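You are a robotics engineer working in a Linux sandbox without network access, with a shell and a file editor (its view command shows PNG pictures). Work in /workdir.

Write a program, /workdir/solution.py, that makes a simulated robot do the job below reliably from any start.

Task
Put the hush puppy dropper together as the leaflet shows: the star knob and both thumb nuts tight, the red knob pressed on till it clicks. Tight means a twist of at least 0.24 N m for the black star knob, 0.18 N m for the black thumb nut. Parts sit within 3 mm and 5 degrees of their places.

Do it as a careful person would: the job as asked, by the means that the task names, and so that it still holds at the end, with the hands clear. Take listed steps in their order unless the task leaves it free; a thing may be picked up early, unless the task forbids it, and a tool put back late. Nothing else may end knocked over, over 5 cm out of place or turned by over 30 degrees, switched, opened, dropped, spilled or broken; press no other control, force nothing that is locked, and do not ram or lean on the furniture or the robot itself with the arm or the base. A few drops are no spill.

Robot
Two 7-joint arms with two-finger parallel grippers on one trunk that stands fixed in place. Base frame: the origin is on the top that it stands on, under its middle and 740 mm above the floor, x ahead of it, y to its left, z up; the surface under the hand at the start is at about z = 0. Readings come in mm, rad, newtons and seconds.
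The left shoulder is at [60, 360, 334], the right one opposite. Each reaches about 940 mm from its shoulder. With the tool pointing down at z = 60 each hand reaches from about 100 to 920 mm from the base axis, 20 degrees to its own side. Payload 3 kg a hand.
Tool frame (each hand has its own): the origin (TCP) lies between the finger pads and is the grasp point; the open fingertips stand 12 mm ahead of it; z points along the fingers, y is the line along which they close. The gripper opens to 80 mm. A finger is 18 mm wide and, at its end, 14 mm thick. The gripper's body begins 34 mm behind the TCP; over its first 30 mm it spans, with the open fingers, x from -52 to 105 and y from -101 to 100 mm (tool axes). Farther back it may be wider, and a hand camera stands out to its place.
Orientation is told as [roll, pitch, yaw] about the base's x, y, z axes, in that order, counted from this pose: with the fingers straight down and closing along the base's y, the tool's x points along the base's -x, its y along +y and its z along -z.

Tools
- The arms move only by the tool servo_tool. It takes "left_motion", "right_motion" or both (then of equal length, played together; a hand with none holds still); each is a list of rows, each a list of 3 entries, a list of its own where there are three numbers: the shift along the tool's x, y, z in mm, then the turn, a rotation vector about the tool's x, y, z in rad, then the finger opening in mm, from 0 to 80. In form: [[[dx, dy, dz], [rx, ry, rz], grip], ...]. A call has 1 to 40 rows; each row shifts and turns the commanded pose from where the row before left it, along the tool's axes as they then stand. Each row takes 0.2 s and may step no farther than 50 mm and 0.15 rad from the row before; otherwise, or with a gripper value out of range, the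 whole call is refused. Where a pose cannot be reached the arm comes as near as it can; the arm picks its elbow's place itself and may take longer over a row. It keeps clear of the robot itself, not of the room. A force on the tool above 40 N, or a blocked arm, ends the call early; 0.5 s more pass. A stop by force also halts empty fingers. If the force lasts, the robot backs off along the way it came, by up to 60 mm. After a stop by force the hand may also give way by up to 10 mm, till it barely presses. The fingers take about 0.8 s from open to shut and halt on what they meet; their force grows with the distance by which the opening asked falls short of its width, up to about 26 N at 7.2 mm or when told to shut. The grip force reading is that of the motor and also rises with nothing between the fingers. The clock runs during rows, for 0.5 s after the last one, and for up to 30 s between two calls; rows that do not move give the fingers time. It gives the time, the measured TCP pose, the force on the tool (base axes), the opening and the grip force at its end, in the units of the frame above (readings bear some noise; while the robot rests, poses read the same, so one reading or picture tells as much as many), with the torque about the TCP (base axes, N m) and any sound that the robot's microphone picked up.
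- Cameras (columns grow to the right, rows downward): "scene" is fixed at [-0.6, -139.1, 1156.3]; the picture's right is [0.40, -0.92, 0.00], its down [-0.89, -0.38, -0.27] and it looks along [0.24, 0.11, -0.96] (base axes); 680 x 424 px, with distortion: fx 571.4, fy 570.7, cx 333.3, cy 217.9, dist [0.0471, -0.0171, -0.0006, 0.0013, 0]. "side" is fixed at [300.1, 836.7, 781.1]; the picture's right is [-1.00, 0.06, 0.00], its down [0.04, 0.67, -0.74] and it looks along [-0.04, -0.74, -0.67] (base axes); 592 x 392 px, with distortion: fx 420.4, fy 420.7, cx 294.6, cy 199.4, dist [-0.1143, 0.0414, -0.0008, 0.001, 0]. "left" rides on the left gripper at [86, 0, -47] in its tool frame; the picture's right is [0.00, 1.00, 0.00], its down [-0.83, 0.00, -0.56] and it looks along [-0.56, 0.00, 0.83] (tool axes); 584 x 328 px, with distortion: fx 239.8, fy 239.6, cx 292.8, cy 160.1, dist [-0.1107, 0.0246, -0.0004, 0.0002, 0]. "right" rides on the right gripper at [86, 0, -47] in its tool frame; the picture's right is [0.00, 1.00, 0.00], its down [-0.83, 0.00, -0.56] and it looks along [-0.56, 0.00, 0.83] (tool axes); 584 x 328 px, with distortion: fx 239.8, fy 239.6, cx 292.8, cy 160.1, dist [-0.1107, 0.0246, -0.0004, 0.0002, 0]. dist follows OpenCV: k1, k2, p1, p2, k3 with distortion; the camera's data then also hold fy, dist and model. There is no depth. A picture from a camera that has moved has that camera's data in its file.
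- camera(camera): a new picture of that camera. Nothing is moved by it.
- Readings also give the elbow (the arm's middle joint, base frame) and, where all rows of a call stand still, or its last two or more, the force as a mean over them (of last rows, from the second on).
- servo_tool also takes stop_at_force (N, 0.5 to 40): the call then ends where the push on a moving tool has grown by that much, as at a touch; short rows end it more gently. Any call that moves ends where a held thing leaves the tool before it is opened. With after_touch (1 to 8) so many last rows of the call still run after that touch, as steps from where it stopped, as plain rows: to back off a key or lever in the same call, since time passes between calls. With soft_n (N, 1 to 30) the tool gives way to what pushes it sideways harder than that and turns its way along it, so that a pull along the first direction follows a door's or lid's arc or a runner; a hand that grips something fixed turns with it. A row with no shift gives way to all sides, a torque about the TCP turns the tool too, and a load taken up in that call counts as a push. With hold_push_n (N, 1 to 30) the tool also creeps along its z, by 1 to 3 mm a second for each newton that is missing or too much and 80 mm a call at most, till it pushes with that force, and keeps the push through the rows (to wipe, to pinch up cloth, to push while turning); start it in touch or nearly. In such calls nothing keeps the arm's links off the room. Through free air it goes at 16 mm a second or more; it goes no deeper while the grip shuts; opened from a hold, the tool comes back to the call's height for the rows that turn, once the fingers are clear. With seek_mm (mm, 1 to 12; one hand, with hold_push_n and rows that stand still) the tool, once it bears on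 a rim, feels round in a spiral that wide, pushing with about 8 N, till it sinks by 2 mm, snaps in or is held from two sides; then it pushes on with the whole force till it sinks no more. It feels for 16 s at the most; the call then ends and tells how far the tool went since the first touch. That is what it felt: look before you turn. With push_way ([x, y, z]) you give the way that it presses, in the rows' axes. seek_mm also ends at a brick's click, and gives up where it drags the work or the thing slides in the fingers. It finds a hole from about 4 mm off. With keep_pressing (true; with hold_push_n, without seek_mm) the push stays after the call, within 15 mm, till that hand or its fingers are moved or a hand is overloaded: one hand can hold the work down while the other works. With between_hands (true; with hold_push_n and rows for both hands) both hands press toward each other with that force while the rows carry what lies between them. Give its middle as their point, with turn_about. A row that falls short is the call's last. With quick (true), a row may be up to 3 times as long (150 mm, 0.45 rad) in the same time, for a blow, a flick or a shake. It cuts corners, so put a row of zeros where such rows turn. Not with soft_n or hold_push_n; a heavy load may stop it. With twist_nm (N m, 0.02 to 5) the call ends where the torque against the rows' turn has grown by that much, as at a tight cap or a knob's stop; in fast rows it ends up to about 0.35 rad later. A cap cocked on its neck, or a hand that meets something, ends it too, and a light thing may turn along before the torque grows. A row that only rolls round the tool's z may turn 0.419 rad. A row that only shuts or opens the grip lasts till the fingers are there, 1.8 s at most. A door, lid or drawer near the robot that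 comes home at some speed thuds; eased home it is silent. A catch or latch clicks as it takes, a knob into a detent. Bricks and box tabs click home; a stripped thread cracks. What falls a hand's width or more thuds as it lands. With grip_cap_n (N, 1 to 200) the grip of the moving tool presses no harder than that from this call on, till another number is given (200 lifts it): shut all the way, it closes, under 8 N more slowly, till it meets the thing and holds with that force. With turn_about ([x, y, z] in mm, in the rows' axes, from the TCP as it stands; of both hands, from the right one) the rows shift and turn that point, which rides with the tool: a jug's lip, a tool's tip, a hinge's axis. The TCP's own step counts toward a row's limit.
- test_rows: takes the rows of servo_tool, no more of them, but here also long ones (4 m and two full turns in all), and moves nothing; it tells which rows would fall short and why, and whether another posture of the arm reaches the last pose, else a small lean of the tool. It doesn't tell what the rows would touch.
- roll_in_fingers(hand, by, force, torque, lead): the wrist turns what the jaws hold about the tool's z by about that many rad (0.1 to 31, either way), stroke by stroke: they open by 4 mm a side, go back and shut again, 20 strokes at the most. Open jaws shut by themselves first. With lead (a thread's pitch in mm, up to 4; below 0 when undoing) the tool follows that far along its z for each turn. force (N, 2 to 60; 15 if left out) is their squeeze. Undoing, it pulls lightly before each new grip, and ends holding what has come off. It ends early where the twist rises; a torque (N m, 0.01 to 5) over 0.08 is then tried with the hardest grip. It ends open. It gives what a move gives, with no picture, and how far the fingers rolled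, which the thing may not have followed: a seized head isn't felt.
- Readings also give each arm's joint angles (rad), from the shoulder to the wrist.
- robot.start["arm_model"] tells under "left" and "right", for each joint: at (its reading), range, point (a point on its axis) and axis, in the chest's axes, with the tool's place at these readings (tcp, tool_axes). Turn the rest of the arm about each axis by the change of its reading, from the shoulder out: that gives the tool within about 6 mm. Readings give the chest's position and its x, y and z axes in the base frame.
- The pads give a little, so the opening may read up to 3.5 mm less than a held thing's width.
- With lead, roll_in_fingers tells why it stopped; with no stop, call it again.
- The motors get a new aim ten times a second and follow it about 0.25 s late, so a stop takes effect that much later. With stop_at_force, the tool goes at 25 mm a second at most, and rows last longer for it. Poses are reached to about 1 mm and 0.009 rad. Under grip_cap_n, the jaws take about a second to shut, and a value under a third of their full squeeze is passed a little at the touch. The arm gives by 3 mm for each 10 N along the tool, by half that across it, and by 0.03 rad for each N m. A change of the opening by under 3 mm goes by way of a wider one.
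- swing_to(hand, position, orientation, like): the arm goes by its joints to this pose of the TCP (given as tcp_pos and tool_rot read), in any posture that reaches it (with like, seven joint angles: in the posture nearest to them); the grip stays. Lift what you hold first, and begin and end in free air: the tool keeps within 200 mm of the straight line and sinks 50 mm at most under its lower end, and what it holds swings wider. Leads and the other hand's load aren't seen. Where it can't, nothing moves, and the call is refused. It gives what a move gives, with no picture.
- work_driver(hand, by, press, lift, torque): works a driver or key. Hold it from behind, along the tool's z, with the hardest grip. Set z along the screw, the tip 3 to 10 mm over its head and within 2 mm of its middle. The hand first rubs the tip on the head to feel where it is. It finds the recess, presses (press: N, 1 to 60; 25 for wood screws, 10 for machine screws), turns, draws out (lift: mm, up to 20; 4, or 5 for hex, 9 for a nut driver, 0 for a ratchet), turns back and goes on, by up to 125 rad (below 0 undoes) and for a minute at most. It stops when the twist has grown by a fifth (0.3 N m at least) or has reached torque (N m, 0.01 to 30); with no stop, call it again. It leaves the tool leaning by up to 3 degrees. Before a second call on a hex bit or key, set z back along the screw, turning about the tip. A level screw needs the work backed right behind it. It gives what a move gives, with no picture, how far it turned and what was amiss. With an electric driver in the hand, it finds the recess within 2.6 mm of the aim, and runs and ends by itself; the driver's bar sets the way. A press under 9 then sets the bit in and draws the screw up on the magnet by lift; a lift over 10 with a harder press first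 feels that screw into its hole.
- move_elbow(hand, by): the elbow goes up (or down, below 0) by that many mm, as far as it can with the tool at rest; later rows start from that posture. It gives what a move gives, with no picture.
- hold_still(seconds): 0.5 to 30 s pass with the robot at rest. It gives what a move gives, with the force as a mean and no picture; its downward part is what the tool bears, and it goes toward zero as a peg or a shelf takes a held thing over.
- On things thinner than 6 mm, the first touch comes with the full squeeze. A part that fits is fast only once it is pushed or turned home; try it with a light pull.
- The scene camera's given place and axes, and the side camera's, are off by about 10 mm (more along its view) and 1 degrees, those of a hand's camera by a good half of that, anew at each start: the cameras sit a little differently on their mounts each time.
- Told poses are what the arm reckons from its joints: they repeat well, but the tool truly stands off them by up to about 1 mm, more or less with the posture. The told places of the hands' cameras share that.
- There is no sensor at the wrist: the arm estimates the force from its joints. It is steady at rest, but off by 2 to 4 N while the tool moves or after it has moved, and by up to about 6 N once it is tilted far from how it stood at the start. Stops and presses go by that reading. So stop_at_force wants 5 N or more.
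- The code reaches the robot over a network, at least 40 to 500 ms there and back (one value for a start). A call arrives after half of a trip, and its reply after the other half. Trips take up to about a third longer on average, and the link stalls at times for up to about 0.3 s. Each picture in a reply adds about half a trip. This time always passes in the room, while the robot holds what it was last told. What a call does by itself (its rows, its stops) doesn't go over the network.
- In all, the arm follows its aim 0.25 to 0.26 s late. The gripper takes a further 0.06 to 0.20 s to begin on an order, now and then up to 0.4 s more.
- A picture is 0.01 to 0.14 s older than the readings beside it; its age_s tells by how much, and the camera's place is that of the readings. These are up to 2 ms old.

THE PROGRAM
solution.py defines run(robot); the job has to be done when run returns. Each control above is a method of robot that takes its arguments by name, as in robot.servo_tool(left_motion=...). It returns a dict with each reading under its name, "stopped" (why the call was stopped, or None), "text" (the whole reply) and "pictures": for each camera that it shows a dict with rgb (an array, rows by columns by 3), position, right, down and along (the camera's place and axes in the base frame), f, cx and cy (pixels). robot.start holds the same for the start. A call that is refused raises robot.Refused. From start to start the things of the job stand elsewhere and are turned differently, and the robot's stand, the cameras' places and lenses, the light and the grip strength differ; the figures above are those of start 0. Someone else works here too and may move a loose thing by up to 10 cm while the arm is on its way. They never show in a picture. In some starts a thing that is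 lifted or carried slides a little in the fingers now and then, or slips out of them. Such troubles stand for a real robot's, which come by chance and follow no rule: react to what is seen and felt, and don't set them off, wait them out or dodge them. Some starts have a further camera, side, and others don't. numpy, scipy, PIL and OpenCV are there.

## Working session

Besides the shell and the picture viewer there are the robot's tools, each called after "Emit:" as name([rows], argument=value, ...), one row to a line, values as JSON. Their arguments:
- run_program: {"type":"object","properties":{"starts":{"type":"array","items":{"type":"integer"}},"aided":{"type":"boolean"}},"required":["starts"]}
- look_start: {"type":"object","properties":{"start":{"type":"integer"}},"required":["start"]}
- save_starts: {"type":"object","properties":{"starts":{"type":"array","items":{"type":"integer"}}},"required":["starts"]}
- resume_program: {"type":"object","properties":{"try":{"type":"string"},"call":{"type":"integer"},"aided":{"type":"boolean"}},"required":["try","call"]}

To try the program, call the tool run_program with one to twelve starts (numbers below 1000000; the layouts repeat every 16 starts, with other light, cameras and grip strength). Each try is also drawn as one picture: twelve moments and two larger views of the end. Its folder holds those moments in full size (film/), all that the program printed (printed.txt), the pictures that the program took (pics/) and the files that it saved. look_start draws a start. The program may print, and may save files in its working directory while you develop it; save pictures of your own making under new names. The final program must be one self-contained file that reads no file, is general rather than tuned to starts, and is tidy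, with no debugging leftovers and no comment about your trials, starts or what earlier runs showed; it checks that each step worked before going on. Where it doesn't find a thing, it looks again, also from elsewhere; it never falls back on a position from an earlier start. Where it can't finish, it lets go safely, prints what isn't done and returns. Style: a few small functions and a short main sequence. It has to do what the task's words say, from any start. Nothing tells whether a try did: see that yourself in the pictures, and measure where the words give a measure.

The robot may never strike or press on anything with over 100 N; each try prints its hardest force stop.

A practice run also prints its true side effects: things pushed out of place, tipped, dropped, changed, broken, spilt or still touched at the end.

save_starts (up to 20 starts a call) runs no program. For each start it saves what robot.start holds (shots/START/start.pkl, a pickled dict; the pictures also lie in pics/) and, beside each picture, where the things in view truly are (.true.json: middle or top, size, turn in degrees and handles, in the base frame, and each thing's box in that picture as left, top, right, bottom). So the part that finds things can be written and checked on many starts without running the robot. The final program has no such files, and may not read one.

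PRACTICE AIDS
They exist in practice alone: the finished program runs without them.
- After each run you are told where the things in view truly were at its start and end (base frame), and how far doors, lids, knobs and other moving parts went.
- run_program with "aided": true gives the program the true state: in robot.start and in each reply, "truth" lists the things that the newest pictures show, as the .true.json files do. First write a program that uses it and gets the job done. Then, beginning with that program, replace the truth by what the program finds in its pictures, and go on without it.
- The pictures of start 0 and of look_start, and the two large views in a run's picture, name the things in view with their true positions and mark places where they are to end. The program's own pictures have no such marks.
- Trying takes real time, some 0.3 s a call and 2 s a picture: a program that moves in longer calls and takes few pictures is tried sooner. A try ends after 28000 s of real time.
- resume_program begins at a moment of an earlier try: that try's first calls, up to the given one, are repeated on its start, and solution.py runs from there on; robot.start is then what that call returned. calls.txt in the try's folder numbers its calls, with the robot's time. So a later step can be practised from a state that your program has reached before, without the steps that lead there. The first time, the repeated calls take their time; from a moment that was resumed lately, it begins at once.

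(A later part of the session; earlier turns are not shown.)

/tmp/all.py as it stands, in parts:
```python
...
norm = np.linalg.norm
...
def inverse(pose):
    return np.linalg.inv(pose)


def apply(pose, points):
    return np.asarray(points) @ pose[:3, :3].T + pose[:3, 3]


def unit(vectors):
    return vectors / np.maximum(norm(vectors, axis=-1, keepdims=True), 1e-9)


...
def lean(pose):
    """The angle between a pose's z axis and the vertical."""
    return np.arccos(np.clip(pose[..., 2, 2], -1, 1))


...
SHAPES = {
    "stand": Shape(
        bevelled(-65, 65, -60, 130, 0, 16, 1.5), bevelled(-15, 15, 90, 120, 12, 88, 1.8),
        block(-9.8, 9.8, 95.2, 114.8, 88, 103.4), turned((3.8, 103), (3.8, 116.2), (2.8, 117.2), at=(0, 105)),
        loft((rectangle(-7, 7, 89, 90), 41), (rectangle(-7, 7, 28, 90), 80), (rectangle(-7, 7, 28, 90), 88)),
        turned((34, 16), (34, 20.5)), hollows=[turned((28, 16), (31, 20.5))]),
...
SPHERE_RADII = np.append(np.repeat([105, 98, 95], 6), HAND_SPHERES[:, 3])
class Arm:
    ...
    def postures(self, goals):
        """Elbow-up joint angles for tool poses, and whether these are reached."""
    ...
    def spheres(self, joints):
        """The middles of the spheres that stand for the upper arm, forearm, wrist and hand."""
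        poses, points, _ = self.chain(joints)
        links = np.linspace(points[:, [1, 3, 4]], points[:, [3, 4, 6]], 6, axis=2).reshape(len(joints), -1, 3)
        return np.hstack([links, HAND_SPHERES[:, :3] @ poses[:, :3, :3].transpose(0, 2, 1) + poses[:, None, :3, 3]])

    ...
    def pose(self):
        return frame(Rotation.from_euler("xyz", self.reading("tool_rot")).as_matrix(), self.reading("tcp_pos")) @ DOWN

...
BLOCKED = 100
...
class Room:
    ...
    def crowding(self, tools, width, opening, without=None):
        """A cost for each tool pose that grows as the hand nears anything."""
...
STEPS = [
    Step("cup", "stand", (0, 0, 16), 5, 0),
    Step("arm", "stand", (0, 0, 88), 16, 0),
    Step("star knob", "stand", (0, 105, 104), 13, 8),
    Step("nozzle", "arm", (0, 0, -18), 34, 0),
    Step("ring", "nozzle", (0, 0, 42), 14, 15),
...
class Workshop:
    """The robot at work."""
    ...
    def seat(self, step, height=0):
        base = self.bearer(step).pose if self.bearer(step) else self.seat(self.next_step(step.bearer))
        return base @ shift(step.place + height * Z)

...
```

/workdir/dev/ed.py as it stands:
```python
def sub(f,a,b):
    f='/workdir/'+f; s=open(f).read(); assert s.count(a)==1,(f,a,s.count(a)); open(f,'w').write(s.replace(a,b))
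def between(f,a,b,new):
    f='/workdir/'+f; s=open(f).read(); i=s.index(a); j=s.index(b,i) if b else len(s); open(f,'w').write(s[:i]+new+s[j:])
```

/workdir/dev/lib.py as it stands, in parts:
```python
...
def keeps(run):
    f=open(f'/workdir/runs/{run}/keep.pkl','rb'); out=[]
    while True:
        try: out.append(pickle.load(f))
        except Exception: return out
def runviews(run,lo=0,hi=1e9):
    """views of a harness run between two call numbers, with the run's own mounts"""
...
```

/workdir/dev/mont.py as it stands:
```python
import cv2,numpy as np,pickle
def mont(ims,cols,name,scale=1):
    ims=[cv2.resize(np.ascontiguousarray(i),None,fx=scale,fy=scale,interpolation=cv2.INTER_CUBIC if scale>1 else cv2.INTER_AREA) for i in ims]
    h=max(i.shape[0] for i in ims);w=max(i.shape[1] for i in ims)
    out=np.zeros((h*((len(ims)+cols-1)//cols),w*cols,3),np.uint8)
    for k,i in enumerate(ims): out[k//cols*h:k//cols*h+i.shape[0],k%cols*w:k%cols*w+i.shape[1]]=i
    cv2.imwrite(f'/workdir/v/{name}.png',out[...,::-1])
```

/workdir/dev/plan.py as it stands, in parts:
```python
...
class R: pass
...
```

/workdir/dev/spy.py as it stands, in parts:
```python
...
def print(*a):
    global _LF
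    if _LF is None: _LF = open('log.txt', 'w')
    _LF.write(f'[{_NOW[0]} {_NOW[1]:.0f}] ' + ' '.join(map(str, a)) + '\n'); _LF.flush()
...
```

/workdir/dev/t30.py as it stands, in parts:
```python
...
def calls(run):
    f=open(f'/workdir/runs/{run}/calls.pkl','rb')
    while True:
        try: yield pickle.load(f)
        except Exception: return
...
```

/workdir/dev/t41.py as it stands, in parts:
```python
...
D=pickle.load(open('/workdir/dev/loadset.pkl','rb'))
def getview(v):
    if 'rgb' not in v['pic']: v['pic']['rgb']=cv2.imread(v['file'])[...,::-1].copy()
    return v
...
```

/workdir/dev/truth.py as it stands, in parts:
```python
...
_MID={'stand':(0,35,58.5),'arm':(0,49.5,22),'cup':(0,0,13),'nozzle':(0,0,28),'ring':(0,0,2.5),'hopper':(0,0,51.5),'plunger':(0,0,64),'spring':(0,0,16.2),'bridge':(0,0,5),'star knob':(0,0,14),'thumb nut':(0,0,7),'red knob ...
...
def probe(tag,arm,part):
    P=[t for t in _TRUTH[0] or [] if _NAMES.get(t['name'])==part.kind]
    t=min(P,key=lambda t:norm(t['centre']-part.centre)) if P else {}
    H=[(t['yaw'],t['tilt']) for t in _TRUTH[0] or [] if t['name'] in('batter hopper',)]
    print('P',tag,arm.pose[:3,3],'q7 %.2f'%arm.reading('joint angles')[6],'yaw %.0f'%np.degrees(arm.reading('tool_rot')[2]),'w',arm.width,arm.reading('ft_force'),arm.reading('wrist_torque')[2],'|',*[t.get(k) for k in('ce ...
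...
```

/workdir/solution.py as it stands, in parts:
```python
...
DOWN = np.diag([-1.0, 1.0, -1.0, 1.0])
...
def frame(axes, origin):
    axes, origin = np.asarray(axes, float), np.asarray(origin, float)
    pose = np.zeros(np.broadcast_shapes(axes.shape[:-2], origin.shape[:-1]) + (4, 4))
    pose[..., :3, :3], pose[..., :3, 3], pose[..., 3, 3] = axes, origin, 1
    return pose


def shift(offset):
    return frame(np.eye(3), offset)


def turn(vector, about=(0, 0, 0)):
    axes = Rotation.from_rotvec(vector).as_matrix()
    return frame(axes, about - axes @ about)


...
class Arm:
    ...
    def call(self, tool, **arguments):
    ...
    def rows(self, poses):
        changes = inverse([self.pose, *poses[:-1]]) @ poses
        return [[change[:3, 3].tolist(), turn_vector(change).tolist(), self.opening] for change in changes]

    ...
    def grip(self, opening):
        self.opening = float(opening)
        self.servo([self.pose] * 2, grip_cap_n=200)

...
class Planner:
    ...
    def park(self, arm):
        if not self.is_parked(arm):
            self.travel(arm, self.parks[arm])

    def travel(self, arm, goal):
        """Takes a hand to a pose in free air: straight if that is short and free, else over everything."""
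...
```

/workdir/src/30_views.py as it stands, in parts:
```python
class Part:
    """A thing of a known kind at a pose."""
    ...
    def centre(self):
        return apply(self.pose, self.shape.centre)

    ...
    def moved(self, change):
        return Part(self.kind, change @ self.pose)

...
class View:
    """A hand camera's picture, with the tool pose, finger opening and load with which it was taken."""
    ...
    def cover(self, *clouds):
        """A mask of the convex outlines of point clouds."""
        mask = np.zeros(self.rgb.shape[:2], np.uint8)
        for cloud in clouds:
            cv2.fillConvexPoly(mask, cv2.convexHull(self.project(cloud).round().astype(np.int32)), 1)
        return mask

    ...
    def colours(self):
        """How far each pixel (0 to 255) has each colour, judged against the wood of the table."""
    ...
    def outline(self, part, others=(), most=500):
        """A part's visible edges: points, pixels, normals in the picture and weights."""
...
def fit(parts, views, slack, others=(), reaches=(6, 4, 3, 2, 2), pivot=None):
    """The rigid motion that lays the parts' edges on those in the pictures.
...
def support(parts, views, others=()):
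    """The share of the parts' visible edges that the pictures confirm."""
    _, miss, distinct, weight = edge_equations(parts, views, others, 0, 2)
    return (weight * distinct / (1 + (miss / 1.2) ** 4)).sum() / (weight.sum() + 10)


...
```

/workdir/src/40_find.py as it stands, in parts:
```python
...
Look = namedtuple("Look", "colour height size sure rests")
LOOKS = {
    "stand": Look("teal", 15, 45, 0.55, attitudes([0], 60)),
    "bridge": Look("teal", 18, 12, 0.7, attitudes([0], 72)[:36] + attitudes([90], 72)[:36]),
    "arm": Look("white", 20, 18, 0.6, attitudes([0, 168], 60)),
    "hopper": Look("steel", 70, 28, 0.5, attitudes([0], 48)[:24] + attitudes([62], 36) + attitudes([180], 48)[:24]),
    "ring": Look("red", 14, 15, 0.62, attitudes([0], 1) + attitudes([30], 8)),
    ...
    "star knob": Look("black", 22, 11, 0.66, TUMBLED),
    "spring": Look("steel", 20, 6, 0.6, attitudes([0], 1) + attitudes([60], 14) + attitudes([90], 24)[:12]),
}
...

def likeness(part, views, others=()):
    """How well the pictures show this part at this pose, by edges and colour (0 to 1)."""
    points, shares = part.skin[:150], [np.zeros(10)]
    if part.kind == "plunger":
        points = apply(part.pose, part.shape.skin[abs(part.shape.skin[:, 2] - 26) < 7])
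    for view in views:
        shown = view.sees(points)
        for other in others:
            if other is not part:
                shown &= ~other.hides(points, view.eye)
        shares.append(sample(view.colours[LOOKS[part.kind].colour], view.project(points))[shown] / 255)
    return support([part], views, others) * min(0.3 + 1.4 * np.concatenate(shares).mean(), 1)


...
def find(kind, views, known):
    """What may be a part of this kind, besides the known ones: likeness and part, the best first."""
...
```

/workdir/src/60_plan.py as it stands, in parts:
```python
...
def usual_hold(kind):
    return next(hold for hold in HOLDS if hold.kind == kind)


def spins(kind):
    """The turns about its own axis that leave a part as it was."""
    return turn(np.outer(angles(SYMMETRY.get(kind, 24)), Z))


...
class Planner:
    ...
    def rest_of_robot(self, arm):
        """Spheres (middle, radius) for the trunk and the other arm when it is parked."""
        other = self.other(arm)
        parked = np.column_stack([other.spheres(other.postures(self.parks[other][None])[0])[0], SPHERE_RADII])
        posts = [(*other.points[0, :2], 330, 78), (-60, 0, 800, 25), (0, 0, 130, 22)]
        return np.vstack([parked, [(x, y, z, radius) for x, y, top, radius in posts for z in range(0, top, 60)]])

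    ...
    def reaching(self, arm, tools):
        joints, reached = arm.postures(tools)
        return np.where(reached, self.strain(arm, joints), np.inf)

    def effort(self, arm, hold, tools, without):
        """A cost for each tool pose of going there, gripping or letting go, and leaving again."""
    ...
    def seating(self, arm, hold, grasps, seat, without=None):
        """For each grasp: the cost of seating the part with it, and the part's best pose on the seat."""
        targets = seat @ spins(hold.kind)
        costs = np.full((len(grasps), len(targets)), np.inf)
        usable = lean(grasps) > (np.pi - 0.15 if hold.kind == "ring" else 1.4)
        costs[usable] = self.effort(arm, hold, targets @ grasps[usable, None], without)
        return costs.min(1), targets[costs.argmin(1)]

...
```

```bash
cd /workdir && export OMP_NUM_THREADS=1 OPENBLAS_NUM_THREADS=1 && python3 - <<'E'
exec(open('dev/ed.py').read())
sub('src/40_find.py','''def likeness(part, views, others=()):
''','''def isolation(part, views):
    """The share of bare table in a band round the part's outline."""
    shares = [np.zeros(1)]
    for view in views:
        inner, outer = (cv2.dilate(view.cover(part.skin), np.ones((size, size))) for size in (5, 13))
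        shares.append(view.colours["ground"][(outer - inner) * view.clear > 0] / 255)
    return np.concatenate(shares).mean()


def likeness(part, views, others=()):
''')
sub('src/40_find.py','''    return support([part], views, others) * min(0.3 + 1.4 * np.concatenate(shares).mean(), 1)
''','''    edges = support([part], views, others)
    if part.kind == "spring":
        # It mirrors the wood, so its outline is faint on the bare table; lying alone there counts for it instead.
        edges += np.interp(isolation(part, views), (0.6, 0.85), (0, 0.2))
    return edges * min(0.3 + 1.4 * np.concatenate(shares).mean(), 1)
''')
sub('src/40_find.py','"spring": Look("steel", 20, 6, 0.6,','"spring": Look("steel", 20, 6, 0.68,')
E
cat > dev/t47.py <<'E'
exec(open('/workdir/dev/lib.py').read())
LOOKS['spring']=LOOKS['spring']._replace(sure=2)
for run in sys.argv[1:]:
    ck=pickle.load(open(f'/workdir/runs/{run}/ck0.pkl','rb'))
    known=[Part(*p) for p in ck['room']['loose']+ck['room']['seated']]; rest=[p for p in known if p.kind!='spring']
    for V in [runviews(run,0,ck['call'])]+[runviews(run,k[0]-14,k[0])[-3:] for k in keeps(run) if k[1]=='seen' and k[2]=='spring'][:8]:
        F=find('spring',V,rest)[:6]
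        print(run[4:],len(V),*['%.2f/%.2f %s %d'%(s,isolation(p,V),p.centre.round().astype(int),np.degrees(lean(p.pose))) for s,p in F[:4]])
E
python3 dev/t47.py 021_start20 020_start4 | sed 's/  */ /g; s/\[ /[/g'
```

```text
start20 15 0.68/0.96 [462 -189 6] 89 0.68/0.96 [462 -189 6] 89 0.68/0.96 [462 -189 6] 89 0.68/0.97 [462 -189 6] 89
start20 3 0.55/0.77 [461 -189 10] 90 0.49/0.79 [458 -190 14] 57 0.49/0.80 [457 -190 13] 62 0.48/0.82 [455 -188 17] 89
start20 3 0.59/0.82 [458 -189 9] 89 0.58/0.85 [450 -190 20] 89 0.54/0.81 [456 -190 13] 58 0.47/0.79 [453 -188 16] 57
start20 3 0.57/0.84 [450 -190 21] 89 0.56/0.83 [453 -191 16] 64 0.52/0.81 [452 -188 17] 61 0.51/0.81 [460 -191 7] 89
start20 3 0.55/0.85 [450 -190 19] 89 0.53/0.84 [452 -189 17] 89 0.48/0.83 [446 -190 24] 64 0.47/0.80 [448 -187 21] 56
start20 3 0.59/0.85 [452 -190 21] 89 0.59/0.85 [452 -190 21] 89 0.55/0.83 [456 -190 14] 57 0.54/0.82 [457 -190 13] 57
start20 3 0.50/0.73 [459 -188 8] 90 0.50/0.78 [450 -190 19] 89 0.45/0.36 [696 -403 23] 78 0.43/0.73 [455 -186 13] 89
start20 3 0.58/0.83 [454 -191 16] 65 0.55/0.83 [450 -190 20] 89 0.55/0.81 [455 -191 14] 60 0.49/0.81 [461 -190 8] 89
start20 2 0.59/0.92 [463 -188 11] 89 0.59/0.90 [463 -188 11] 90 0.56/0.87 [463 -188 15] 62 0.54/0.88 [463 -185 18] 49
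start4 15 0.68/0.98 [462 -189 8] 89 0.68/0.98 [462 -189 8] 89 0.55/0.95 [459 -189 17] 54 0.54/0.95 [459 -189 17] 55
```

```bash
cd /workdir && dev/L 021_start27 9 99 200 | grep -v -e ' P ' -e adjust -e 'cruise' | cut -c1-170 | head -50; python3 - <<'E'
import pickle
f=open('/workdir/runs/021_start27/calls.pkl','rb')
C=[]
while True:
    try: C.append(pickle.load(f))
    except: break
k=0
for i,(n,a,r) in enumerate(C):
    if n=='test_rows' and 'every row' not in r['text'] and len(list(a.values())[0])==1 and i>700:
        print(i,list(a)[0],r['text'][:330]); k+=1
        if k>5: break
E
```

```text
[717 942] ===== 9 thumb nut
[717 942] choose thumb nut left total 7.8 direct fitter right 0.1 tilt 22 world 22 [0. 3. 15.]
[739 984] seen thumb nut 0.79 [0.07 0.3 -0.41] at [137. -260.8 -0.3] lean 0.0 | err [-0. 0.2 -0.3] tilt 0
[740 984] Setback with the thumb nut: the thumb nut is out of reach
[740 984] choose thumb nut left total 9.1 direct fitter right 0.1 tilt 22 world 22 [0. 4. 19.]
[753 1000] seen thumb nut 0.78 [-0.11 0.24 0.] at [136.8 -260.6 -0.3] lean 0.0 | err [-0.2 0.4 -0.3] tilt 0
[754 1000] Setback with the thumb nut: the thumb nut is out of reach
[754 1000] choose thumb nut left total 10.5 direct fitter right 0.1 tilt 22 world 22 [0. 3. 17.]
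[771 1025] seen thumb nut 0.78 [0.36 -0.27 -0.06] at [137.2 -260.9 -0.3] lean 0.0 | err [0.2 0.1 -0.3] tilt 0
[772 1025] Setback with the thumb nut: the thumb nut is out of reach
[772 1025] choose thumb nut left total 11.7 direct fitter right 0.1 tilt 22 world 22 [0. 3. 17.]
[789 1050] seen thumb nut 0.78 [-0.09 -0. -0.03] at [137.1 -260.9 -0.4] lean 0.0 | err [0.1 0.1 -0.4] tilt 0
[790 1050] Setback with the thumb nut: the thumb nut is out of reach
[790 1050] choose thumb nut left total 13.2 direct fitter right 0.1 tilt 22 world 22 [0. 4. 19.]
[803 1066] seen thumb nut 0.75 [-0.28 0. 0.02] at [136.8 -260.9 -0.3] lean 0.0 | err [-0.2 0.1 -0.3] tilt 0
[804 1066] Setback with the thumb nut: the thumb nut is out of reach
[804 1066] choose thumb nut left total 13.7 direct fitter right 0.1 tilt 22 world 22 [0. 3. 17.]
[821 1092] seen thumb nut 0.78 [0.24 0.18 -0.] at [137.1 -260.7 -0.3] lean 0.0 | err [0.1 0.3 -0.3] tilt 0
[822 1092] Setback with the thumb nut: the thumb nut is out of reach
[822 1092] choose thumb nut left total 15.6 direct fitter right 0.1 tilt 22 world 22 [0. 3. 17.]
[839 1117] seen thumb nut 0.79 [-0.02 -0.12 0.17] at [137.1 -260.8 -0.2] lean 0.0 | err [0.1 0.2 -0.2] tilt 0
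[840 1117] Setback with the thumb nut: the thumb nut is out of reach
[840 1117] choose thumb nut left total 17.4 direct fitter right 0.1 tilt 22 world 22 [0. 4. 19.]
[853 1133] seen thumb nut 0.76 [-0.31 0.06 -0.37] at [136.7 -260.7 -0.5] lean 0.0 | err [-0.3 0.3 -0.5] tilt 0
[854 1133] Setback with the thumb nut: the thumb nut is out of reach
[854 1133] Stopped, as the thumb nut could not be fitted. Not done: thumb nut, thumb nut, red knob.
[859 1147] END wall 1543 cpu 184 MB 296
740 left_motion left hand would fall short: row 1 (row 1: the arm would meet the robot's body; short by 27.0 mm and 0.0 rad; no clear posture reaches the last pose from here; it does with the tool turned by [-0.244, -0.052, 0.07] rad about the base axes)
754 left_motion left hand would fall short: row 1 (row 1: the arm would meet the robot's body; short by 30.0 mm and 0.0 rad; no clear posture reaches the last pose from here; it does with the tool turned by [-0.244, 0.07, 0.07] rad about the base axes)
772 left_motion left hand would fall short: row 1 (row 1: the arm would meet the robot's body; short by 39.0 mm and 0.0 rad; no clear posture reaches the last pose from here; it does with the tool turned by [-0.262, 0.0, 0.0] rad about the base axes)
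790 left_motion left hand would fall short: row 1 (row 1: the arm would meet the robot's body; short by 23.0 mm and 0.017 rad; no clear posture reaches the last pose from here; it does with the tool turned by [-0.244, -0.052, 0.07] rad about the base axes)
804 left_motion left hand would fall short: row 1 (row 1: the arm would meet the robot's body; short by 31.0 mm and 0.0 rad; no clear posture reaches the last pose from here; it does with the tool turned by [-0.244, 0.087, 0.07] rad about the base axes)
822 left_motion left hand would fall short: row 1 (row 1: the arm would meet the robot's body; short by 36.0 mm and 0.017 rad; no clear posture reaches the last pose from here; it does with the tool turned by [-0.262, 0.0, 0.0] rad about the base axes)
```

```bash
cd /workdir && export OMP_NUM_THREADS=1 OPENBLAS_NUM_THREADS=1 && cat dev/detail.py; cat > dev/t48.py <<'E'
NOMAIN=1
exec(open('/workdir/dev/plan.py').read())
def fromck(run,i):
    ck=pickle.load(open(f'/workdir/runs/{run}/ck{i}.pkl','rb')); r=R(); r.start={**calls(run)[0][2],**ck['readings']}; w=Workshop(r)
    for k,v in ck['room'].items(): setattr(w.room,k,[Part(*p) for p in v] if isinstance(v,list) else v)
    for a,m in zip(w.arms,ck['mounts']): a.mount=m
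    w.step=STEPS[i]; return w
def spare(w,arm,tools):
    joints=arm.postures(tools)[0]; spheres,robot=arm.spheres(joints),w.planner.rest_of_robot(arm)
    s=(cdist(spheres.reshape(-1,3),robot[:,:3])-robot[:,3]).min(1).reshape(len(joints),-1)-SPHERE_RADII
    return s.min(1),s.argmin(1)
if __name__=='__main__':
    w=fromck('021_start27',9); print([(p.kind,p.centre.round()) for p in w.room.loose+w.room.fixtures])
    part=next(p for p in w.room.loose if p.kind=='thumb nut'); hold=usual_hold('thumb nut'); G,c=hold.grasps
    for arm in w.arms:
        tools=part.pose@spins(part.kind)@G[:,None]; E=w.planner.effort(arm,hold,tools,part); S=w.planner.seating(arm,hold,G,w.seat(STEPS[9],5),part)[0]
        for g in range(len(G)):
            ok=np.flatnonzero(E[g]<BLOCKED)
            if len(ok) and abs(norm(G[g,:3,3]-9*Z)-11)<.1:
                s,i=spare(w,arm,tools[g,ok]); print(arm.side,'tilt %.0f'%np.degrees(np.arctan2(G[g,2,0],-G[g,2,2])),'seat %.1f'%S[g],*['%d:%.1f/%.0f'%(o,E[g,o],x) for o,x in zip(ok,s)])
E
python3 dev/t48.py
```

```text
NOFAKE=1
exec(open('/workdir/dev/fake.py').read())
def detail(run,n):
  w,f=fakeshop(run); pl=w.planner
  for step in STEPS[:n]:
    w.room.loose.remove(next(p for p in w.room.loose if p.kind==step.kind)); w.room.seated.append(Part(step.kind,w.seat(step)))
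  part=next(p for p in w.room.loose if p.kind==STEPS[n].kind); print(part.centre,part.pose[:3,2])
  for hold in [h for h in HOLDS if h.kind==part.kind]:
    G,base=hold.grasps
    for arm in w.arms:
      pk,poses=pl.picks(arm,hold,G,part,[]); ok=np.argsort(pk)[:4]; rs,tg=pl.resting(arm,hold,G[ok],part,w.arms[1]); 
      for i,r,t in zip(ok,rs,tg):
        T=(poses[i]@G[i])[None]; print(hold.width,len(G),arm.side,'tilt %.0f'%np.degrees(np.pi-lean(G[i])),G[i,:3,3].round(),'z',T[0,:3,2].round(1),'x',T[0,:3,0].round(1),'pick %.1f (strain %.1f crowd %.1f) rest %.1f lean %.0f'%(pk[i],pl.reaching(arm,T)[0],w.room.crowding(T,hold.width,hold.opening,part)[0],r,np.degrees(lean(t))))
detail(sys.argv[1],int(sys.argv[2]))
[('red knob', array([ 277., -205.,   29.])), ('thumb nut', array([ 137., -261.,    8.])), ('thumb nut', array([ 346., -278.,    8.])), ('pegs', array([389., -40.,  15.]))]
left tilt -15 seat 0.1 0:21.6/-24 19:21.4/-24 20:13.6/-21 21:12.3/-19 22:12.3/-19 23:13.5/-21
left tilt 45 seat 0.1 6:28.0/-24
left tilt -22 seat 0.1 0:8.6/-12 19:8.7/-13 20:7.3/-8 21:6.4/-6 22:6.0/-6 23:6.7/-8
```

```bash
cd /workdir && export OMP_NUM_THREADS=1 OPENBLAS_NUM_THREADS=1 && cat > dev/t49.py <<'E'
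__name__='x'; exec(open('/workdir/dev/t48.py').read())
w=fromck('021_start27',9); part=next(p for p in w.room.loose if p.kind=='thumb nut'); hold=usual_hold('thumb nut'); G,c=hold.grasps
for arm in w.arms:
  for g in range(len(G)):
    t=np.degrees(np.arctan2(G[g,2,0],-G[g,2,2]))
    if 20<abs(t)<50 and abs(norm(G[g,:3,3]-9*Z)-11)<.1:
        tools=part.pose@spins(part.kind)@G[g]; r=w.planner.reaching(arm,tools); s,i=spare(w,arm,tools); cr=w.room.crowding(tools,hold.width,hold.opening,part)
        print(arm.side,'%.0f'%t,'z %.1f'%tools[0,2,3],*['%d: r%.1f s%.0f(%d) c%.1f'%(o,r[o],s[o],i[o],cr[o]) for o in np.argsort(r)[:4]])
E
python3 dev/t49.py
```

```text
left -45 z 16.9 21: r1.0 s32(17) c102.0 22: r1.0 s32(17) c102.0 20: r1.4 s29(17) c102.0 19: r2.2 s13(20) c102.0
left -30 z 18.7 21: r2.1 s8(17) c102.0 22: r2.2 s8(17) c102.0 20: r2.4 s5(17) c102.0 23: r2.5 s6(17) c102.0
left 30 z 18.7 6: r119.3 s-37(22) c0.9 13: r120.0 s-38(22) c1.0 14: r123.4 s-41(20) c103.4 5: r124.6 s-42(21) c102.7
left 45 z 16.9 6: r10.4 s-24(22) c13.6 7: r111.3 s-26(22) c6.8 10: r111.8 s-27(22) c0.4 8: r111.9 s-26(22) c0.5
left -38 z 17.8 21: r1.2 s22(17) c102.0 22: r1.4 s22(17) c102.0 20: r1.4 s19(17) c102.0 23: r1.7 s19(17) c102.0
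left -22 z 19.3 21: r4.2 s-6(17) c0.3 22: r4.2 s-6(17) c0.0 23: r4.6 s-8(17) c0.0 20: r4.6 s-8(17) c0.5
left 22 z 19.3 6: r123.4 s-41(22) c102.4 13: r124.3 s-42(22) c102.9 14: r133.5 s-48(20) c103.8 5: r135.3 s-49(21) c103.0
left 38 z 17.8 6: r114.3 s-31(22) c0.2 5: r117.3 s-35(21) c102.6 7: r117.6 s-35(22) c3.3 8: r120.3 s-38(22) c0.5
right -45 z 16.9 0: rinf s81(18) c102.0 1: rinf s54(18) c102.0 2: rinf s35(18) c102.0 3: rinf s24(18) c102.0
right -30 z 18.7 0: rinf s96(21) c102.0 1: rinf s95(22) c102.0 2: rinf s70(22) c102.0 3: rinf s160(20) c102.0
right 30 z 18.7 0: rinf s83(5) c110.0 1: rinf s150(8) c108.7 2: rinf s129(22) c107.2 3: rinf s103(22) c105.9
right 45 z 16.9 0: rinf s-59(22) c116.3 1: rinf s-61(5) c111.7 2: rinf s244(22) c110.4 3: rinf s223(22) c107.5
right -38 z 17.8 0: rinf s92(18) c102.0 1: rinf s66(18) c102.0 2: rinf s46(18) c102.0 3: rinf s32(22) c102.0
right -22 z 19.3 0: rinf s237(21) c0.2 1: rinf s250(0) c102.8 2: rinf s245(1) c103.8 3: rinf s250(0) c105.6
right 22 z 19.3 0: rinf s24(20) c108.3 1: rinf s-4(22) c107.7 2: rinf s28(22) c106.7 3: rinf s48(22) c106.1
right 38 z 17.8 0: rinf s24(21) c113.1 1: rinf s-41(5) c110.1 2: rinf s154(8) c108.3 3: rinf s213(22) c106.6
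```

```bash
cd /workdir && cat > dev/x_probe3.py <<'E'

def run(robot):
    import pickle, re
    w = Workshop(robot); out = []
    left, right = w.arms
    nut = shift((137, -261, 0))
    def tool(spin, tilt, depth=11):
        g = frame(np.column_stack([np.cross(X, -Z), X, -Z]), (0, 0, 9)) @ turn(np.radians(tilt) * Y) @ shift(-depth * Z)
        return nut @ turn(np.radians(15 * spin) * Z) @ g
    w.planner.park(right)
    w.travel(left, shift((200, -150, 300)) @ turn(-1.2 * Z) @ DOWN)
    for opening in (80, 38):
        left.grip(opening)
        for tilt in (-22, 0, 22, 38, 45) if opening == 38 else (-22,):
            for spin in range(24) if opening == 38 else (20, 21, 22, 23):
                t = tool(spin, tilt)
                text = left.call("test_rows", left_motion=left.rows([t @ shift(-100 * Z), t]))["text"]
                out.append((opening, tilt, spin, t, text))
    pickle.dump(out, open('probe.pkl', 'wb'))
E
cat src/*.py | grep -v '# dev$' > solution.py; cat dev/x_probe3.py >> solution.py
```

```text
(no output)
```

Emit:
run_program(starts=[27], aided=true)

```text
start 27: the program ran to its end; ended at 19 s after 133 calls; force stops 0; side effects: none; picture: runs/022_start27/film.png
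truly, at the start (base frame, mm): dropper stand middle [374.0, 145.0, 59.0], turned -91.0 degrees; white drip cup middle [226.0, 32.0, 21.0], turned 167.0 degrees; hopper arm middle [259.0, 311.0, 30.0], turned -94.0 degrees; white nozzle middle [128.0, -179.0, 28.0], turned 107.0 degrees; red sealing ring middle [360.0, -80.0, 19.0], turned -90.0 degrees; batter hopper middle [453.0, 319.0, 60.0], turned 87.0 degrees; valve plunger middle [445.0, 0.0, 72.0], turned -90.0 degrees; valve spring middle [95.0, 27.0, 16.0], turned 0.0 degrees; teal bridge middle [310.0, -85.0, 21.0], turned -90.0 degrees; black star knob middle [421.0, -72.0, 22.0], turned 10.0 degrees; black thumb nut middle [346.0, -278.0, 7.0], turned -175.0 degrees; black thumb nut middle [137.0, -261.0, 7.0], turned 137.0 degrees; red lift knob middle [277.0, -205.0, 27.0], turned 96.0 degrees; dropper leaflet middle [608.0, -72.0, 133.0], turned -92.0 degrees; blue napkin middle [480.0, -442.0, 25.0], its own corners [[474.0, -480.0, 5.0], [546.0, -497.0, 11.0], [532.0, -481.0, 34.0], [450.0, -382.0, 5.0]], 23% lying open; yellow parts board middle [345.0, 369.0, 4.0], turned -91.0 degrees
truly, at the end (base frame, mm): dropper stand middle [374.0, 145.0, 59.0], turned -91.0 degrees; white drip cup middle [226.0, 32.0, 21.0], turned 167.0 degrees; hopper arm middle [259.0, 311.0, 30.0], turned -94.0 degrees; white nozzle middle [128.0, -179.0, 28.0], turned 107.0 degrees; red sealing ring middle [360.0, -80.0, 19.0], turned -90.0 degrees; batter hopper middle [453.0, 319.0, 60.0], turned 87.0 degrees; valve plunger middle [445.0, 0.0, 72.0], turned -90.0 degrees; valve spring middle [95.0, 27.0, 16.0], turned 0.0 degrees; teal bridge middle [310.0, -85.0, 21.0], turned -90.0 degrees; black star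 knob middle [421.0, -72.0, 22.0], turned 10.0 degrees; black thumb nut middle [346.0, -278.0, 7.0], turned -175.0 degrees; black thumb nut middle [137.0, -261.0, 7.0], turned 137.0 degrees; red lift knob middle [277.0, -205.0, 27.0], turned 96.0 degrees; yellow peg board middle [350.0, -85.0, 14.0], turned -90.0 degrees; red napkin middle [296.0, -439.0, 26.0], its own corners [[309.0, -447.0, 14.0], [371.0, -493.0, 14.0], [275.0, -427.0, 43.0], [189.0, -378.0, 1.0]], 30% lying open; blue napkin middle [480.0, -442.0, 25.0], its own corners [[474.0, -480.0, 5.0], [546.0, -497.0, 11.0], [532.0, -481.0, 34.0], [450.0, -382.0, 5.0]], 23% lying open
```

```bash
cd /workdir && export OMP_NUM_THREADS=1 OPENBLAS_NUM_THREADS=1 && cat > dev/t50.py <<'E'
__name__='x'; exec(open('/workdir/dev/t48.py').read())
import re
w=fromck('021_start27',9); part=next(p for p in w.room.loose if p.kind=='thumb nut'); arm=w.arms[0]
O=pickle.load(open('/workdir/runs/022_start27/probe.pkl','rb')); last=None
for op,tilt,spin,t,text in O:
    if (op,tilt)!=last: print('\n',op,tilt,end=': '); last=(op,tilt)
    s,i=spare(w,arm,t[None]); c=w.room.crowding(t[None],27.6,38,part)[0]
    m=re.findall(r'short by ([\d.]+) mm',text)
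    r='OK' if 'every row' in text else ('' if 'no clear posture' in text or 'no posture' in text else 'alt')+(m[-1].split('.')[0] if m else '?')
    if c<100 or r=='OK' or 'alt' in r: print(f'{spin}:{r}/s{s[0]:.0f}/c{c:.0f}',end=' ')
print(); print({re.sub(r'[-\d.]+','#',o[4]) for o in O})
E
python3 dev/t50.py
```

```text
 80 -22: 20:29/s-8/c1 21:19/s-6/c0 22:20/s-6/c0 23:29/s-8/c0 
 38 -22: 0:35/s-12/c0 19:35/s-12/c0 20:29/s-8/c1 21:19/s-6/c0 22:20/s-6/c0 23:29/s-8/c0 
 38 0: 21:54/s-47/c2 22:53/s-47/c2 
 38 22: 
 38 38: 6:31/s-31/c0 7:35/s-35/c3 8:34/s-38/c0 9:30/s-39/c0 10:30/s-39/c0 11:34/s-38/c0 12:35/s-35/c0 13:31/s-29/c0 
 38 45: 6:9/s-24/c14 7:11/s-25/c4 8:10/s-26/c1 9:7/s-27/c1 10:7/s-27/c0 11:10/s-27/c1 12:11/s-29/c0 13:11/s-34/c0 
{'left hand would fall short: row #, # (row #: the arm would meet the other arm; short by # mm and # rad; no clear posture reaches the last pose from here; it does with the tool turned by [#, #, #] rad about the base axes)', "left hand would fall short: row #, # (row #: the arm would meet the robot's body; short by # mm and # rad; no clear posture reaches the last pose from here; it does with the tool turned by [#, #, #] rad about the base axes)", "left hand would fall short: row # (row #: the arm would meet the robot's body; short by # mm and # rad; no clear posture reaches the last pose from here)", "left hand would fall short: row # (row #: the arm would meet the robot's body; short by # mm and # rad; no clear posture reaches the last pose from here; it does with the tool turned by [#, #, #] rad about the base axes)", 'left hand would fall short: row #, # (row #: the arm would meet the other arm; short by # mm and # rad; no clear posture reaches the last pose from here)', "left hand would fall short: row #, # (row #: the arm would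 meet the robot's body; short by # mm and # rad; no clear posture reaches the last pose from here)"}
```

```bash
cd /workdir && export OMP_NUM_THREADS=1 OPENBLAS_NUM_THREADS=1 && python3 - <<'E'
exec(open('dev/ed.py').read())
sub('src/40_find.py','for size in (5, 13))','for size in (7, 17))')
sub('src/40_find.py','(0.6, 0.85), (0, 0.2))','(0.65, 0.85), (0, 0.2))')
E
cat > dev/t51.py <<'E'
__name__='x'; exec(open('/workdir/dev/t41.py').read())
def cands(load,v):
    plumb=turn(np.arctan2(v['tool'][2,0],-v['tool'][2,2])*Y)@shift(-5*Z)
    if 'V' not in v: v['V']=[View(v['pic'],plumb,v['opening'],v['mount'])]
    views,held=v['V'],load.moved(plumb); O=np.zeros(3)
    out=[held.moved(fit([held],views,(0.2,0.3,0.3,0.005,0.01,0.005),reaches=(4,3,2),pivot=O))]
    for s,a in product((0,3.5,7),(0,-.12,.12)):
        g=out[0].moved(shift(s*Z)@turn(a*Y)); out.append(g.moved(fit([g],views,(0.15,0.3,5,0.005,0.2,0.005),reaches=(8,5,3,2),pivot=O)))
    return [(support([g],views),norm(g.skin-out[0].skin,axis=1).mean(),g.moved(inverse(plumb))) for g in out]
R=[]
for c in D[int(sys.argv[1])::2]:
    kind=c['kind']; V=[v for v in c['views'] if not v['touched']]
    if len(V)>1 and lean(V[-1]['tool']@c['prior'])<0.2:
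        v=getview(dict(V[-1],pic=dict(V[-1]['pic'])))
        for m in ('none','slid','rot'):
            l=Part(kind,c['prior'])
            if m=='slid': l=l.moved(shift(5*v['tool'][2,:3]))
            if m=='rot': l=l.moved(turn(0.1*Y*(-1)**c['g'],5*Z))
            r=[]
            for s,d,g in cands(l,v):
                e=v['tool'][:3,:3]@(apply(g.pose,_MID[kind])-v['mid']); ex=unit(v['tool'][:3,0]*(1,1,0))
                r.append([s,d,e@ex,e[2],abs(np.degrees(lean(v['tool']@g.pose))-v['tilt'])])
            R.append((kind,m,c['run'],v['call'],np.array(r)))
pickle.dump(R,open(f'/tmp/c{sys.argv[1]}.pkl','wb'))
E
time (python3 dev/t51.py 0 & python3 dev/t51.py 1; wait); cat > dev/t52.py <<'E'
import pickle,numpy as np
np.set_printoptions(precision=1,suppress=True,linewidth=200)
R=pickle.load(open('/tmp/c0.pkl','rb'))+pickle.load(open('/tmp/c1.pkl','rb'))
for b,p in ((0.03,0.01),(0.08,0.01)):
  print(b,p)
  for kind in dict.fromkeys(r[0] for r in R):
    s=''
    for m in ('none','slid','rot'):
        E=np.array([r[4][np.argmax(r[4][:,0]-p*r[4][:,1]+b*(np.arange(len(r[4]))==0)),2:] for r in R if r[0]==kind and r[1]==m])
        s+=f' {m} {np.sqrt((E**2).mean(0))} {abs(E).max(0)}'
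    print('  %-9s'%kind,' '.join(s.split()))
E
python3 dev/t52.py
```

```text
0.03 0.01
  cup       none [0.7 1. 0.7] [1.6 2.4 1.3] slid [0.9 1.7 0.6] [1.8 4. 1.5] rot [0.9 1.3 0.9] [2. 2.9 1.7]
  star knob none [0.8 0.5 0.5] [1.8 0.9 1.4] slid [0.7 0.4 0.5] [1.4 0.7 1.2] rot [0.8 0.5 0.6] [1.7 1. 1.6]
  arm       none [0.6 0.4 0.6] [1.6 1.1 1.3] slid [0.5 0.6 0.7] [1.6 1.7 1.3] rot [0.6 0.5 0.7] [1.6 1.3 1.5]
  nozzle    none [0.6 0.3 0.3] [2. 0.7 0.6] slid [0.6 0.4 0.5] [1.7 0.8 0.9] rot [0.5 0.4 0.5] [1.3 0.7 1.4]
  hopper    none [1.2 0.5 0.7] [2.9 1.3 1.9] slid [1.2 1. 0.7] [2.9 1.8 1.9] rot [1.3 0.6 1.3] [2.9 1.5 3.4]
  spring    none [0.9 0.8 3.5] [2. 1.9 6.6] slid [0.9 1.9 4.2] [ 2.5 6.3 11.4] rot [0.6 0.7 2.3] [1.2 1.9 5.4]
  thumb nut none [0.7 0.6 1.5] [1.9 1.7 5.4] slid [0.9 0.6 1.3] [1.9 1.6 3.3] rot [0.7 0.7 1.2] [1.9 1.8 3.6]
  ring      none [0.5 0.4 0.9] [1.3 1.3 2.9] slid [0.4 0.4 1. ] [1.1 1.1 2.9] rot [0.6 0.4 0.8] [1.5 1.3 2.8]
  plunger   none [0.6 0.6 0.7] [1.2 1.3 2.1] slid [0.7 0.5 1.4] [1.4 0.8 2.6] rot [0.9 0.6 1.2] [1.7 1.9 1.9]
  bridge    none [0.7 0.7 0.2] [1.2 1.2 0.5] slid [0.5 0.5 0.4] [1. 1.3 0.7] rot [0.6 0.5 0.3] [1.1 1.3 0.7]
  red knob  none [0.6 1. 1.9] [0.8 2.4 2.6] slid [0.8 1.2 2.6] [1.4 3. 5.2] rot [0.6 0.9 4.1] [1.1 2.3 7.2]
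0.08 0.01
  cup       none [0.8 0.6 0.8] [1.6 1.3 2.5] slid [0.9 1.7 0.6] [1.8 4. 1.5] rot [0.9 1.3 0.9] [2. 2.9 1.7]
  star knob none [0.8 0.6 0.4] [2.2 1.4 0.7] slid [0.7 0.4 0.5] [1.4 0.7 1.2] rot [0.8 0.6 1.2] [2.3 1.5 4.7]
  arm       none [0.6 0.4 0.4] [1.6 1.1 1.3] slid [0.5 0.6 0.7] [1.6 1.7 1.3] rot [0.6 0.5 0.7] [1.6 1.3 1.5]
  nozzle    none [0.6 0.3 0.4] [2. 0.6 1.1] slid [0.6 0.4 0.5] [1.7 0.8 0.9] rot [0.5 0.4 0.5] [1.3 0.7 1.4]
  hopper    none [1.2 0.5 0.7] [2.9 1.3 1.9] slid [1.2 1. 0.7] [2.9 1.8 1.9] rot [1.3 0.6 1.3] [2.9 1.5 3.4]
  spring    none [0.6 0.8 2.6] [1.5 1.9 6.6] slid [0.9 1.9 4.2] [ 2.5 6.3 11.4] rot [0.7 0.7 2.7] [1.6 1.2 5.6]
  thumb nut none [0.7 0.6 1.4] [1.9 1.7 5.4] slid [0.9 0.6 1.3] [1.9 1.6 3.3] rot [0.7 0.7 1.2] [1.9 1.8 3.6]
  ring      none [0.5 0.4 0.9] [1.3 1.3 2.9] slid [0.4 0.4 1. ] [1.1 1.1 2.9] rot [0.6 0.4 0.8] [1.5 1.3 2.8]
  plunger   none [0.6 0.6 0.5] [1.2 1.1 0.8] slid [0.6 2.1 1.2] [1.4 4.9 2.6] rot [0.9 0.6 1.2] [1.7 1.9 1.9]
  bridge    none [0.6 0.5 0.3] [1. 0.9 0.5] slid [0.5 0.5 0.4] [1. 1.3 0.7] rot [0.6 0.5 0.3] [1.1 1.3 0.7]
  red knob  none [0.6 1. 1.9] [0.8 2.4 2.6] slid [0.8 1.2 2.6] [1.4 3. 5.2] rot [0.6 0.9 3.8] [1.1 2.3 5.9]
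real	0m20.045s
user	0m39.148s
sys	0m0.172s
```

```bash
cd /workdir && export OMP_NUM_THREADS=1 OPENBLAS_NUM_THREADS=1 && sed -i 's/(0.2,0.3,0.3,0.005,0.01,0.005),reaches=(4,3,2)/(0.35,0.3,0.3,0.005,0.01,0.01),reaches=(6,4,3,2)/' dev/t51.py && (python3 dev/t51.py 0 & python3 dev/t51.py 1; wait); sed -i 's/((0.03,0.01),(0.08,0.01))/((0.06,0.01),)/' dev/t52.py; python3 dev/t52.py
```

```text
0.06 0.01
  cup       none [0.8 0.8 0.8] [1.6 2. 2.5] slid [0.8 1.5 0.7] [1.9 3.5 2.1] rot [1.2 2.1 3.6] [3.1 4.6 9.3]
  star knob none [0.8 0.6 0.4] [2.2 1.4 0.8] slid [0.7 0.4 0.6] [1.4 0.7 1.5] rot [0.8 0.6 1.2] [2.3 1.5 4.7]
  arm       none [0.6 0.4 0.5] [1.6 1.2 1.3] slid [0.5 0.7 0.7] [1.8 1.7 1.4] rot [0.6 0.6 0.8] [1.6 1.3 1.8]
  nozzle    none [0.6 0.3 0.4] [1.9 0.6 0.9] slid [0.6 0.4 0.5] [1.7 0.8 0.9] rot [0.5 0.4 0.5] [1.3 0.7 1.3]
  hopper    none [1.2 0.6 0.6] [3. 1.3 1. ] slid [1.3 1. 0.8] [2.9 1.8 2. ] rot [1.3 0.7 1.4] [2.9 1.5 3.4]
  spring    none [0.8 0.8 3. ] [1.5 1.9 6.6] slid [0.9 1.9 4.2] [ 2.4 6.3 11.4] rot [0.6 0.7 2.3] [1.2 1.9 5.4]
  thumb nut none [0.8 0.6 1.4] [1.9 1.9 5.4] slid [0.9 0.6 1.3] [1.9 1.6 3.3] rot [0.7 0.7 1.1] [1.9 1.9 3. ]
  ring      none [0.5 0.5 0.8] [1.1 1. 2.8] slid [0.4 0.4 1. ] [0.8 1.1 2.9] rot [0.7 0.4 0.8] [1.6 1.2 2.8]
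  plunger   none [0.6 0.6 0.5] [1.3 1.1 0.7] slid [0.6 2.1 1.2] [1.3 4.9 2. ] rot [0.9 0.6 1.2] [1.7 1.9 2.2]
  bridge    none [0.6 0.5 0.3] [1. 0.9 0.5] slid [0.5 0.5 0.3] [0.9 1.1 0.7] rot [0.6 0.5 1.6] [1.1 1.3 5.8]
  red knob  none [0.6 1. 1.6] [0.9 2.4 2.6] slid [0.9 1.2 2.3] [1.4 3.1 5.3] rot [0.6 0.9 3.8] [1.2 2.3 5.9]
```

```bash
cd /workdir && export OMP_NUM_THREADS=1 OPENBLAS_NUM_THREADS=1 && python3 - <<'E'
import pickle,numpy as np
np.set_printoptions(precision=2,suppress=True,linewidth=200)
R=pickle.load(open('/tmp/c0.pkl','rb'))+pickle.load(open('/tmp/c1.pkl','rb'))
for r in R:
    if r[0]=='hopper' and r[1]=='none': print(r[2],r[3],r[4][0],r[4][1])
E
sed -i 's/(0.35,0.3,0.3,0.005,0.01,0.01),reaches=(6,4,3,2)/(2 if held.shape.radius>80 else .2,0.3,0.3,0.005,0.01,0.005),reaches=(4,3,2)/' dev/t51.py && (python3 dev/t51.py 0 & python3 dev/t51.py 1; wait); python3 dev/t52.py | grep -e hopper -e arm -e bridge -e plunger; python3 -c "
exec(open('dev/lib.py').read()); print({k:round(s.radius) for k,s in SHAPES.items()})"
```

```text
020_start13 775 [ 0.35  0.    0.02 -0.19  0.71] [ 0.34  0.14  0.01 -0.05  0.67]
020_start15 689 [ 0.3   0.    0.83 -0.6   0.02] [0.36 0.78 0.7  0.08 0.  ]
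021_start28 548 [ 0.42  0.    0.26 -0.55  0.79] [ 0.42  0.06  0.26 -0.5   0.74]
021_start30 585 [ 0.42  0.   -1.1   0.12  0.33] [ 0.42  0.24 -1.08 -0.1   0.48]
020_start2 569 [ 0.53  0.   -0.77 -0.16  0.69] [ 0.56  0.23 -0.85 -0.03  0.75]
020_start5 663 [ 0.54  0.   -0.85 -0.34  0.81] [ 0.57  0.2  -0.97 -0.35  0.82]
020_start9 858 [0.34 0.   0.29 0.69 0.45] [ 0.36  0.88  0.41 -0.13  0.13]
021_start16 597 [0.41 0.   0.48 1.28 0.33] [0.42 0.13 0.44 1.37 0.23]
021_start17 704 [ 0.34  0.   -2.02  0.57  0.05] [ 0.42  0.09 -2.03  0.48  0.  ]
021_start20 585 [ 0.4   0.   -0.42  0.35  0.16] [ 0.4   0.11 -0.43  0.26  0.14]
021_start22 1033 [0.43 0.   0.14 0.32 1.03] [0.43 0.09 0.11 0.27 1.12]
021_start23 550 [ 0.33  0.   -0.89 -0.43  0.75] [ 0.36  0.53 -0.98  0.03  0.66]
021_start25 638 [ 0.34  0.   -2.97 -0.74  0.31] [ 0.4   0.55 -3.04 -0.21  0.53]
021_start27 529 [ 0.38  0.    1.1  -0.57  0.22] [ 0.38  0.1   1.02 -0.53  0.25]
  arm       none [0.6 0.5 0.3] [1.5 1.2 0.5] slid [0.8 1.4 1.8] [2.4 4.6 6.3] rot [0.6 0.5 0.8] [1.5 1.2 2. ]
  hopper    none [1.1 0.5 0.5] [3. 1.3 0.8] slid [1. 1. 0.7] [2.6 1.8 1.8] rot [1.5 0.8 2. ] [3. 2.1 5.1]
  plunger   none [0.7 0.6 0.4] [1.5 1.1 0.6] slid [0.4 1.7 1.6] [1. 4.5 2.7] rot [0.9 0.7 1.3] [1.7 1.8 2.9]
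  bridge    none [0.5 0.5 0.3] [1. 0.9 0.4] slid [0.7 0.7 0.4] [1.6 1.5 0.7] rot [0.8 0.6 0.5] [1.7 1.3 1.1]
{'stand': 125, 'cup': 33, 'arm': 86, 'star knob': 22, 'nozzle': 32, 'ring': 24, 'hopper': 91, 'plunger': 82, 'spring': 19, 'bridge': 83, 'thumb nut': 15, 'red knob': 23, 'pegs': 131, 'pads': 51, 'finger': 34}
```

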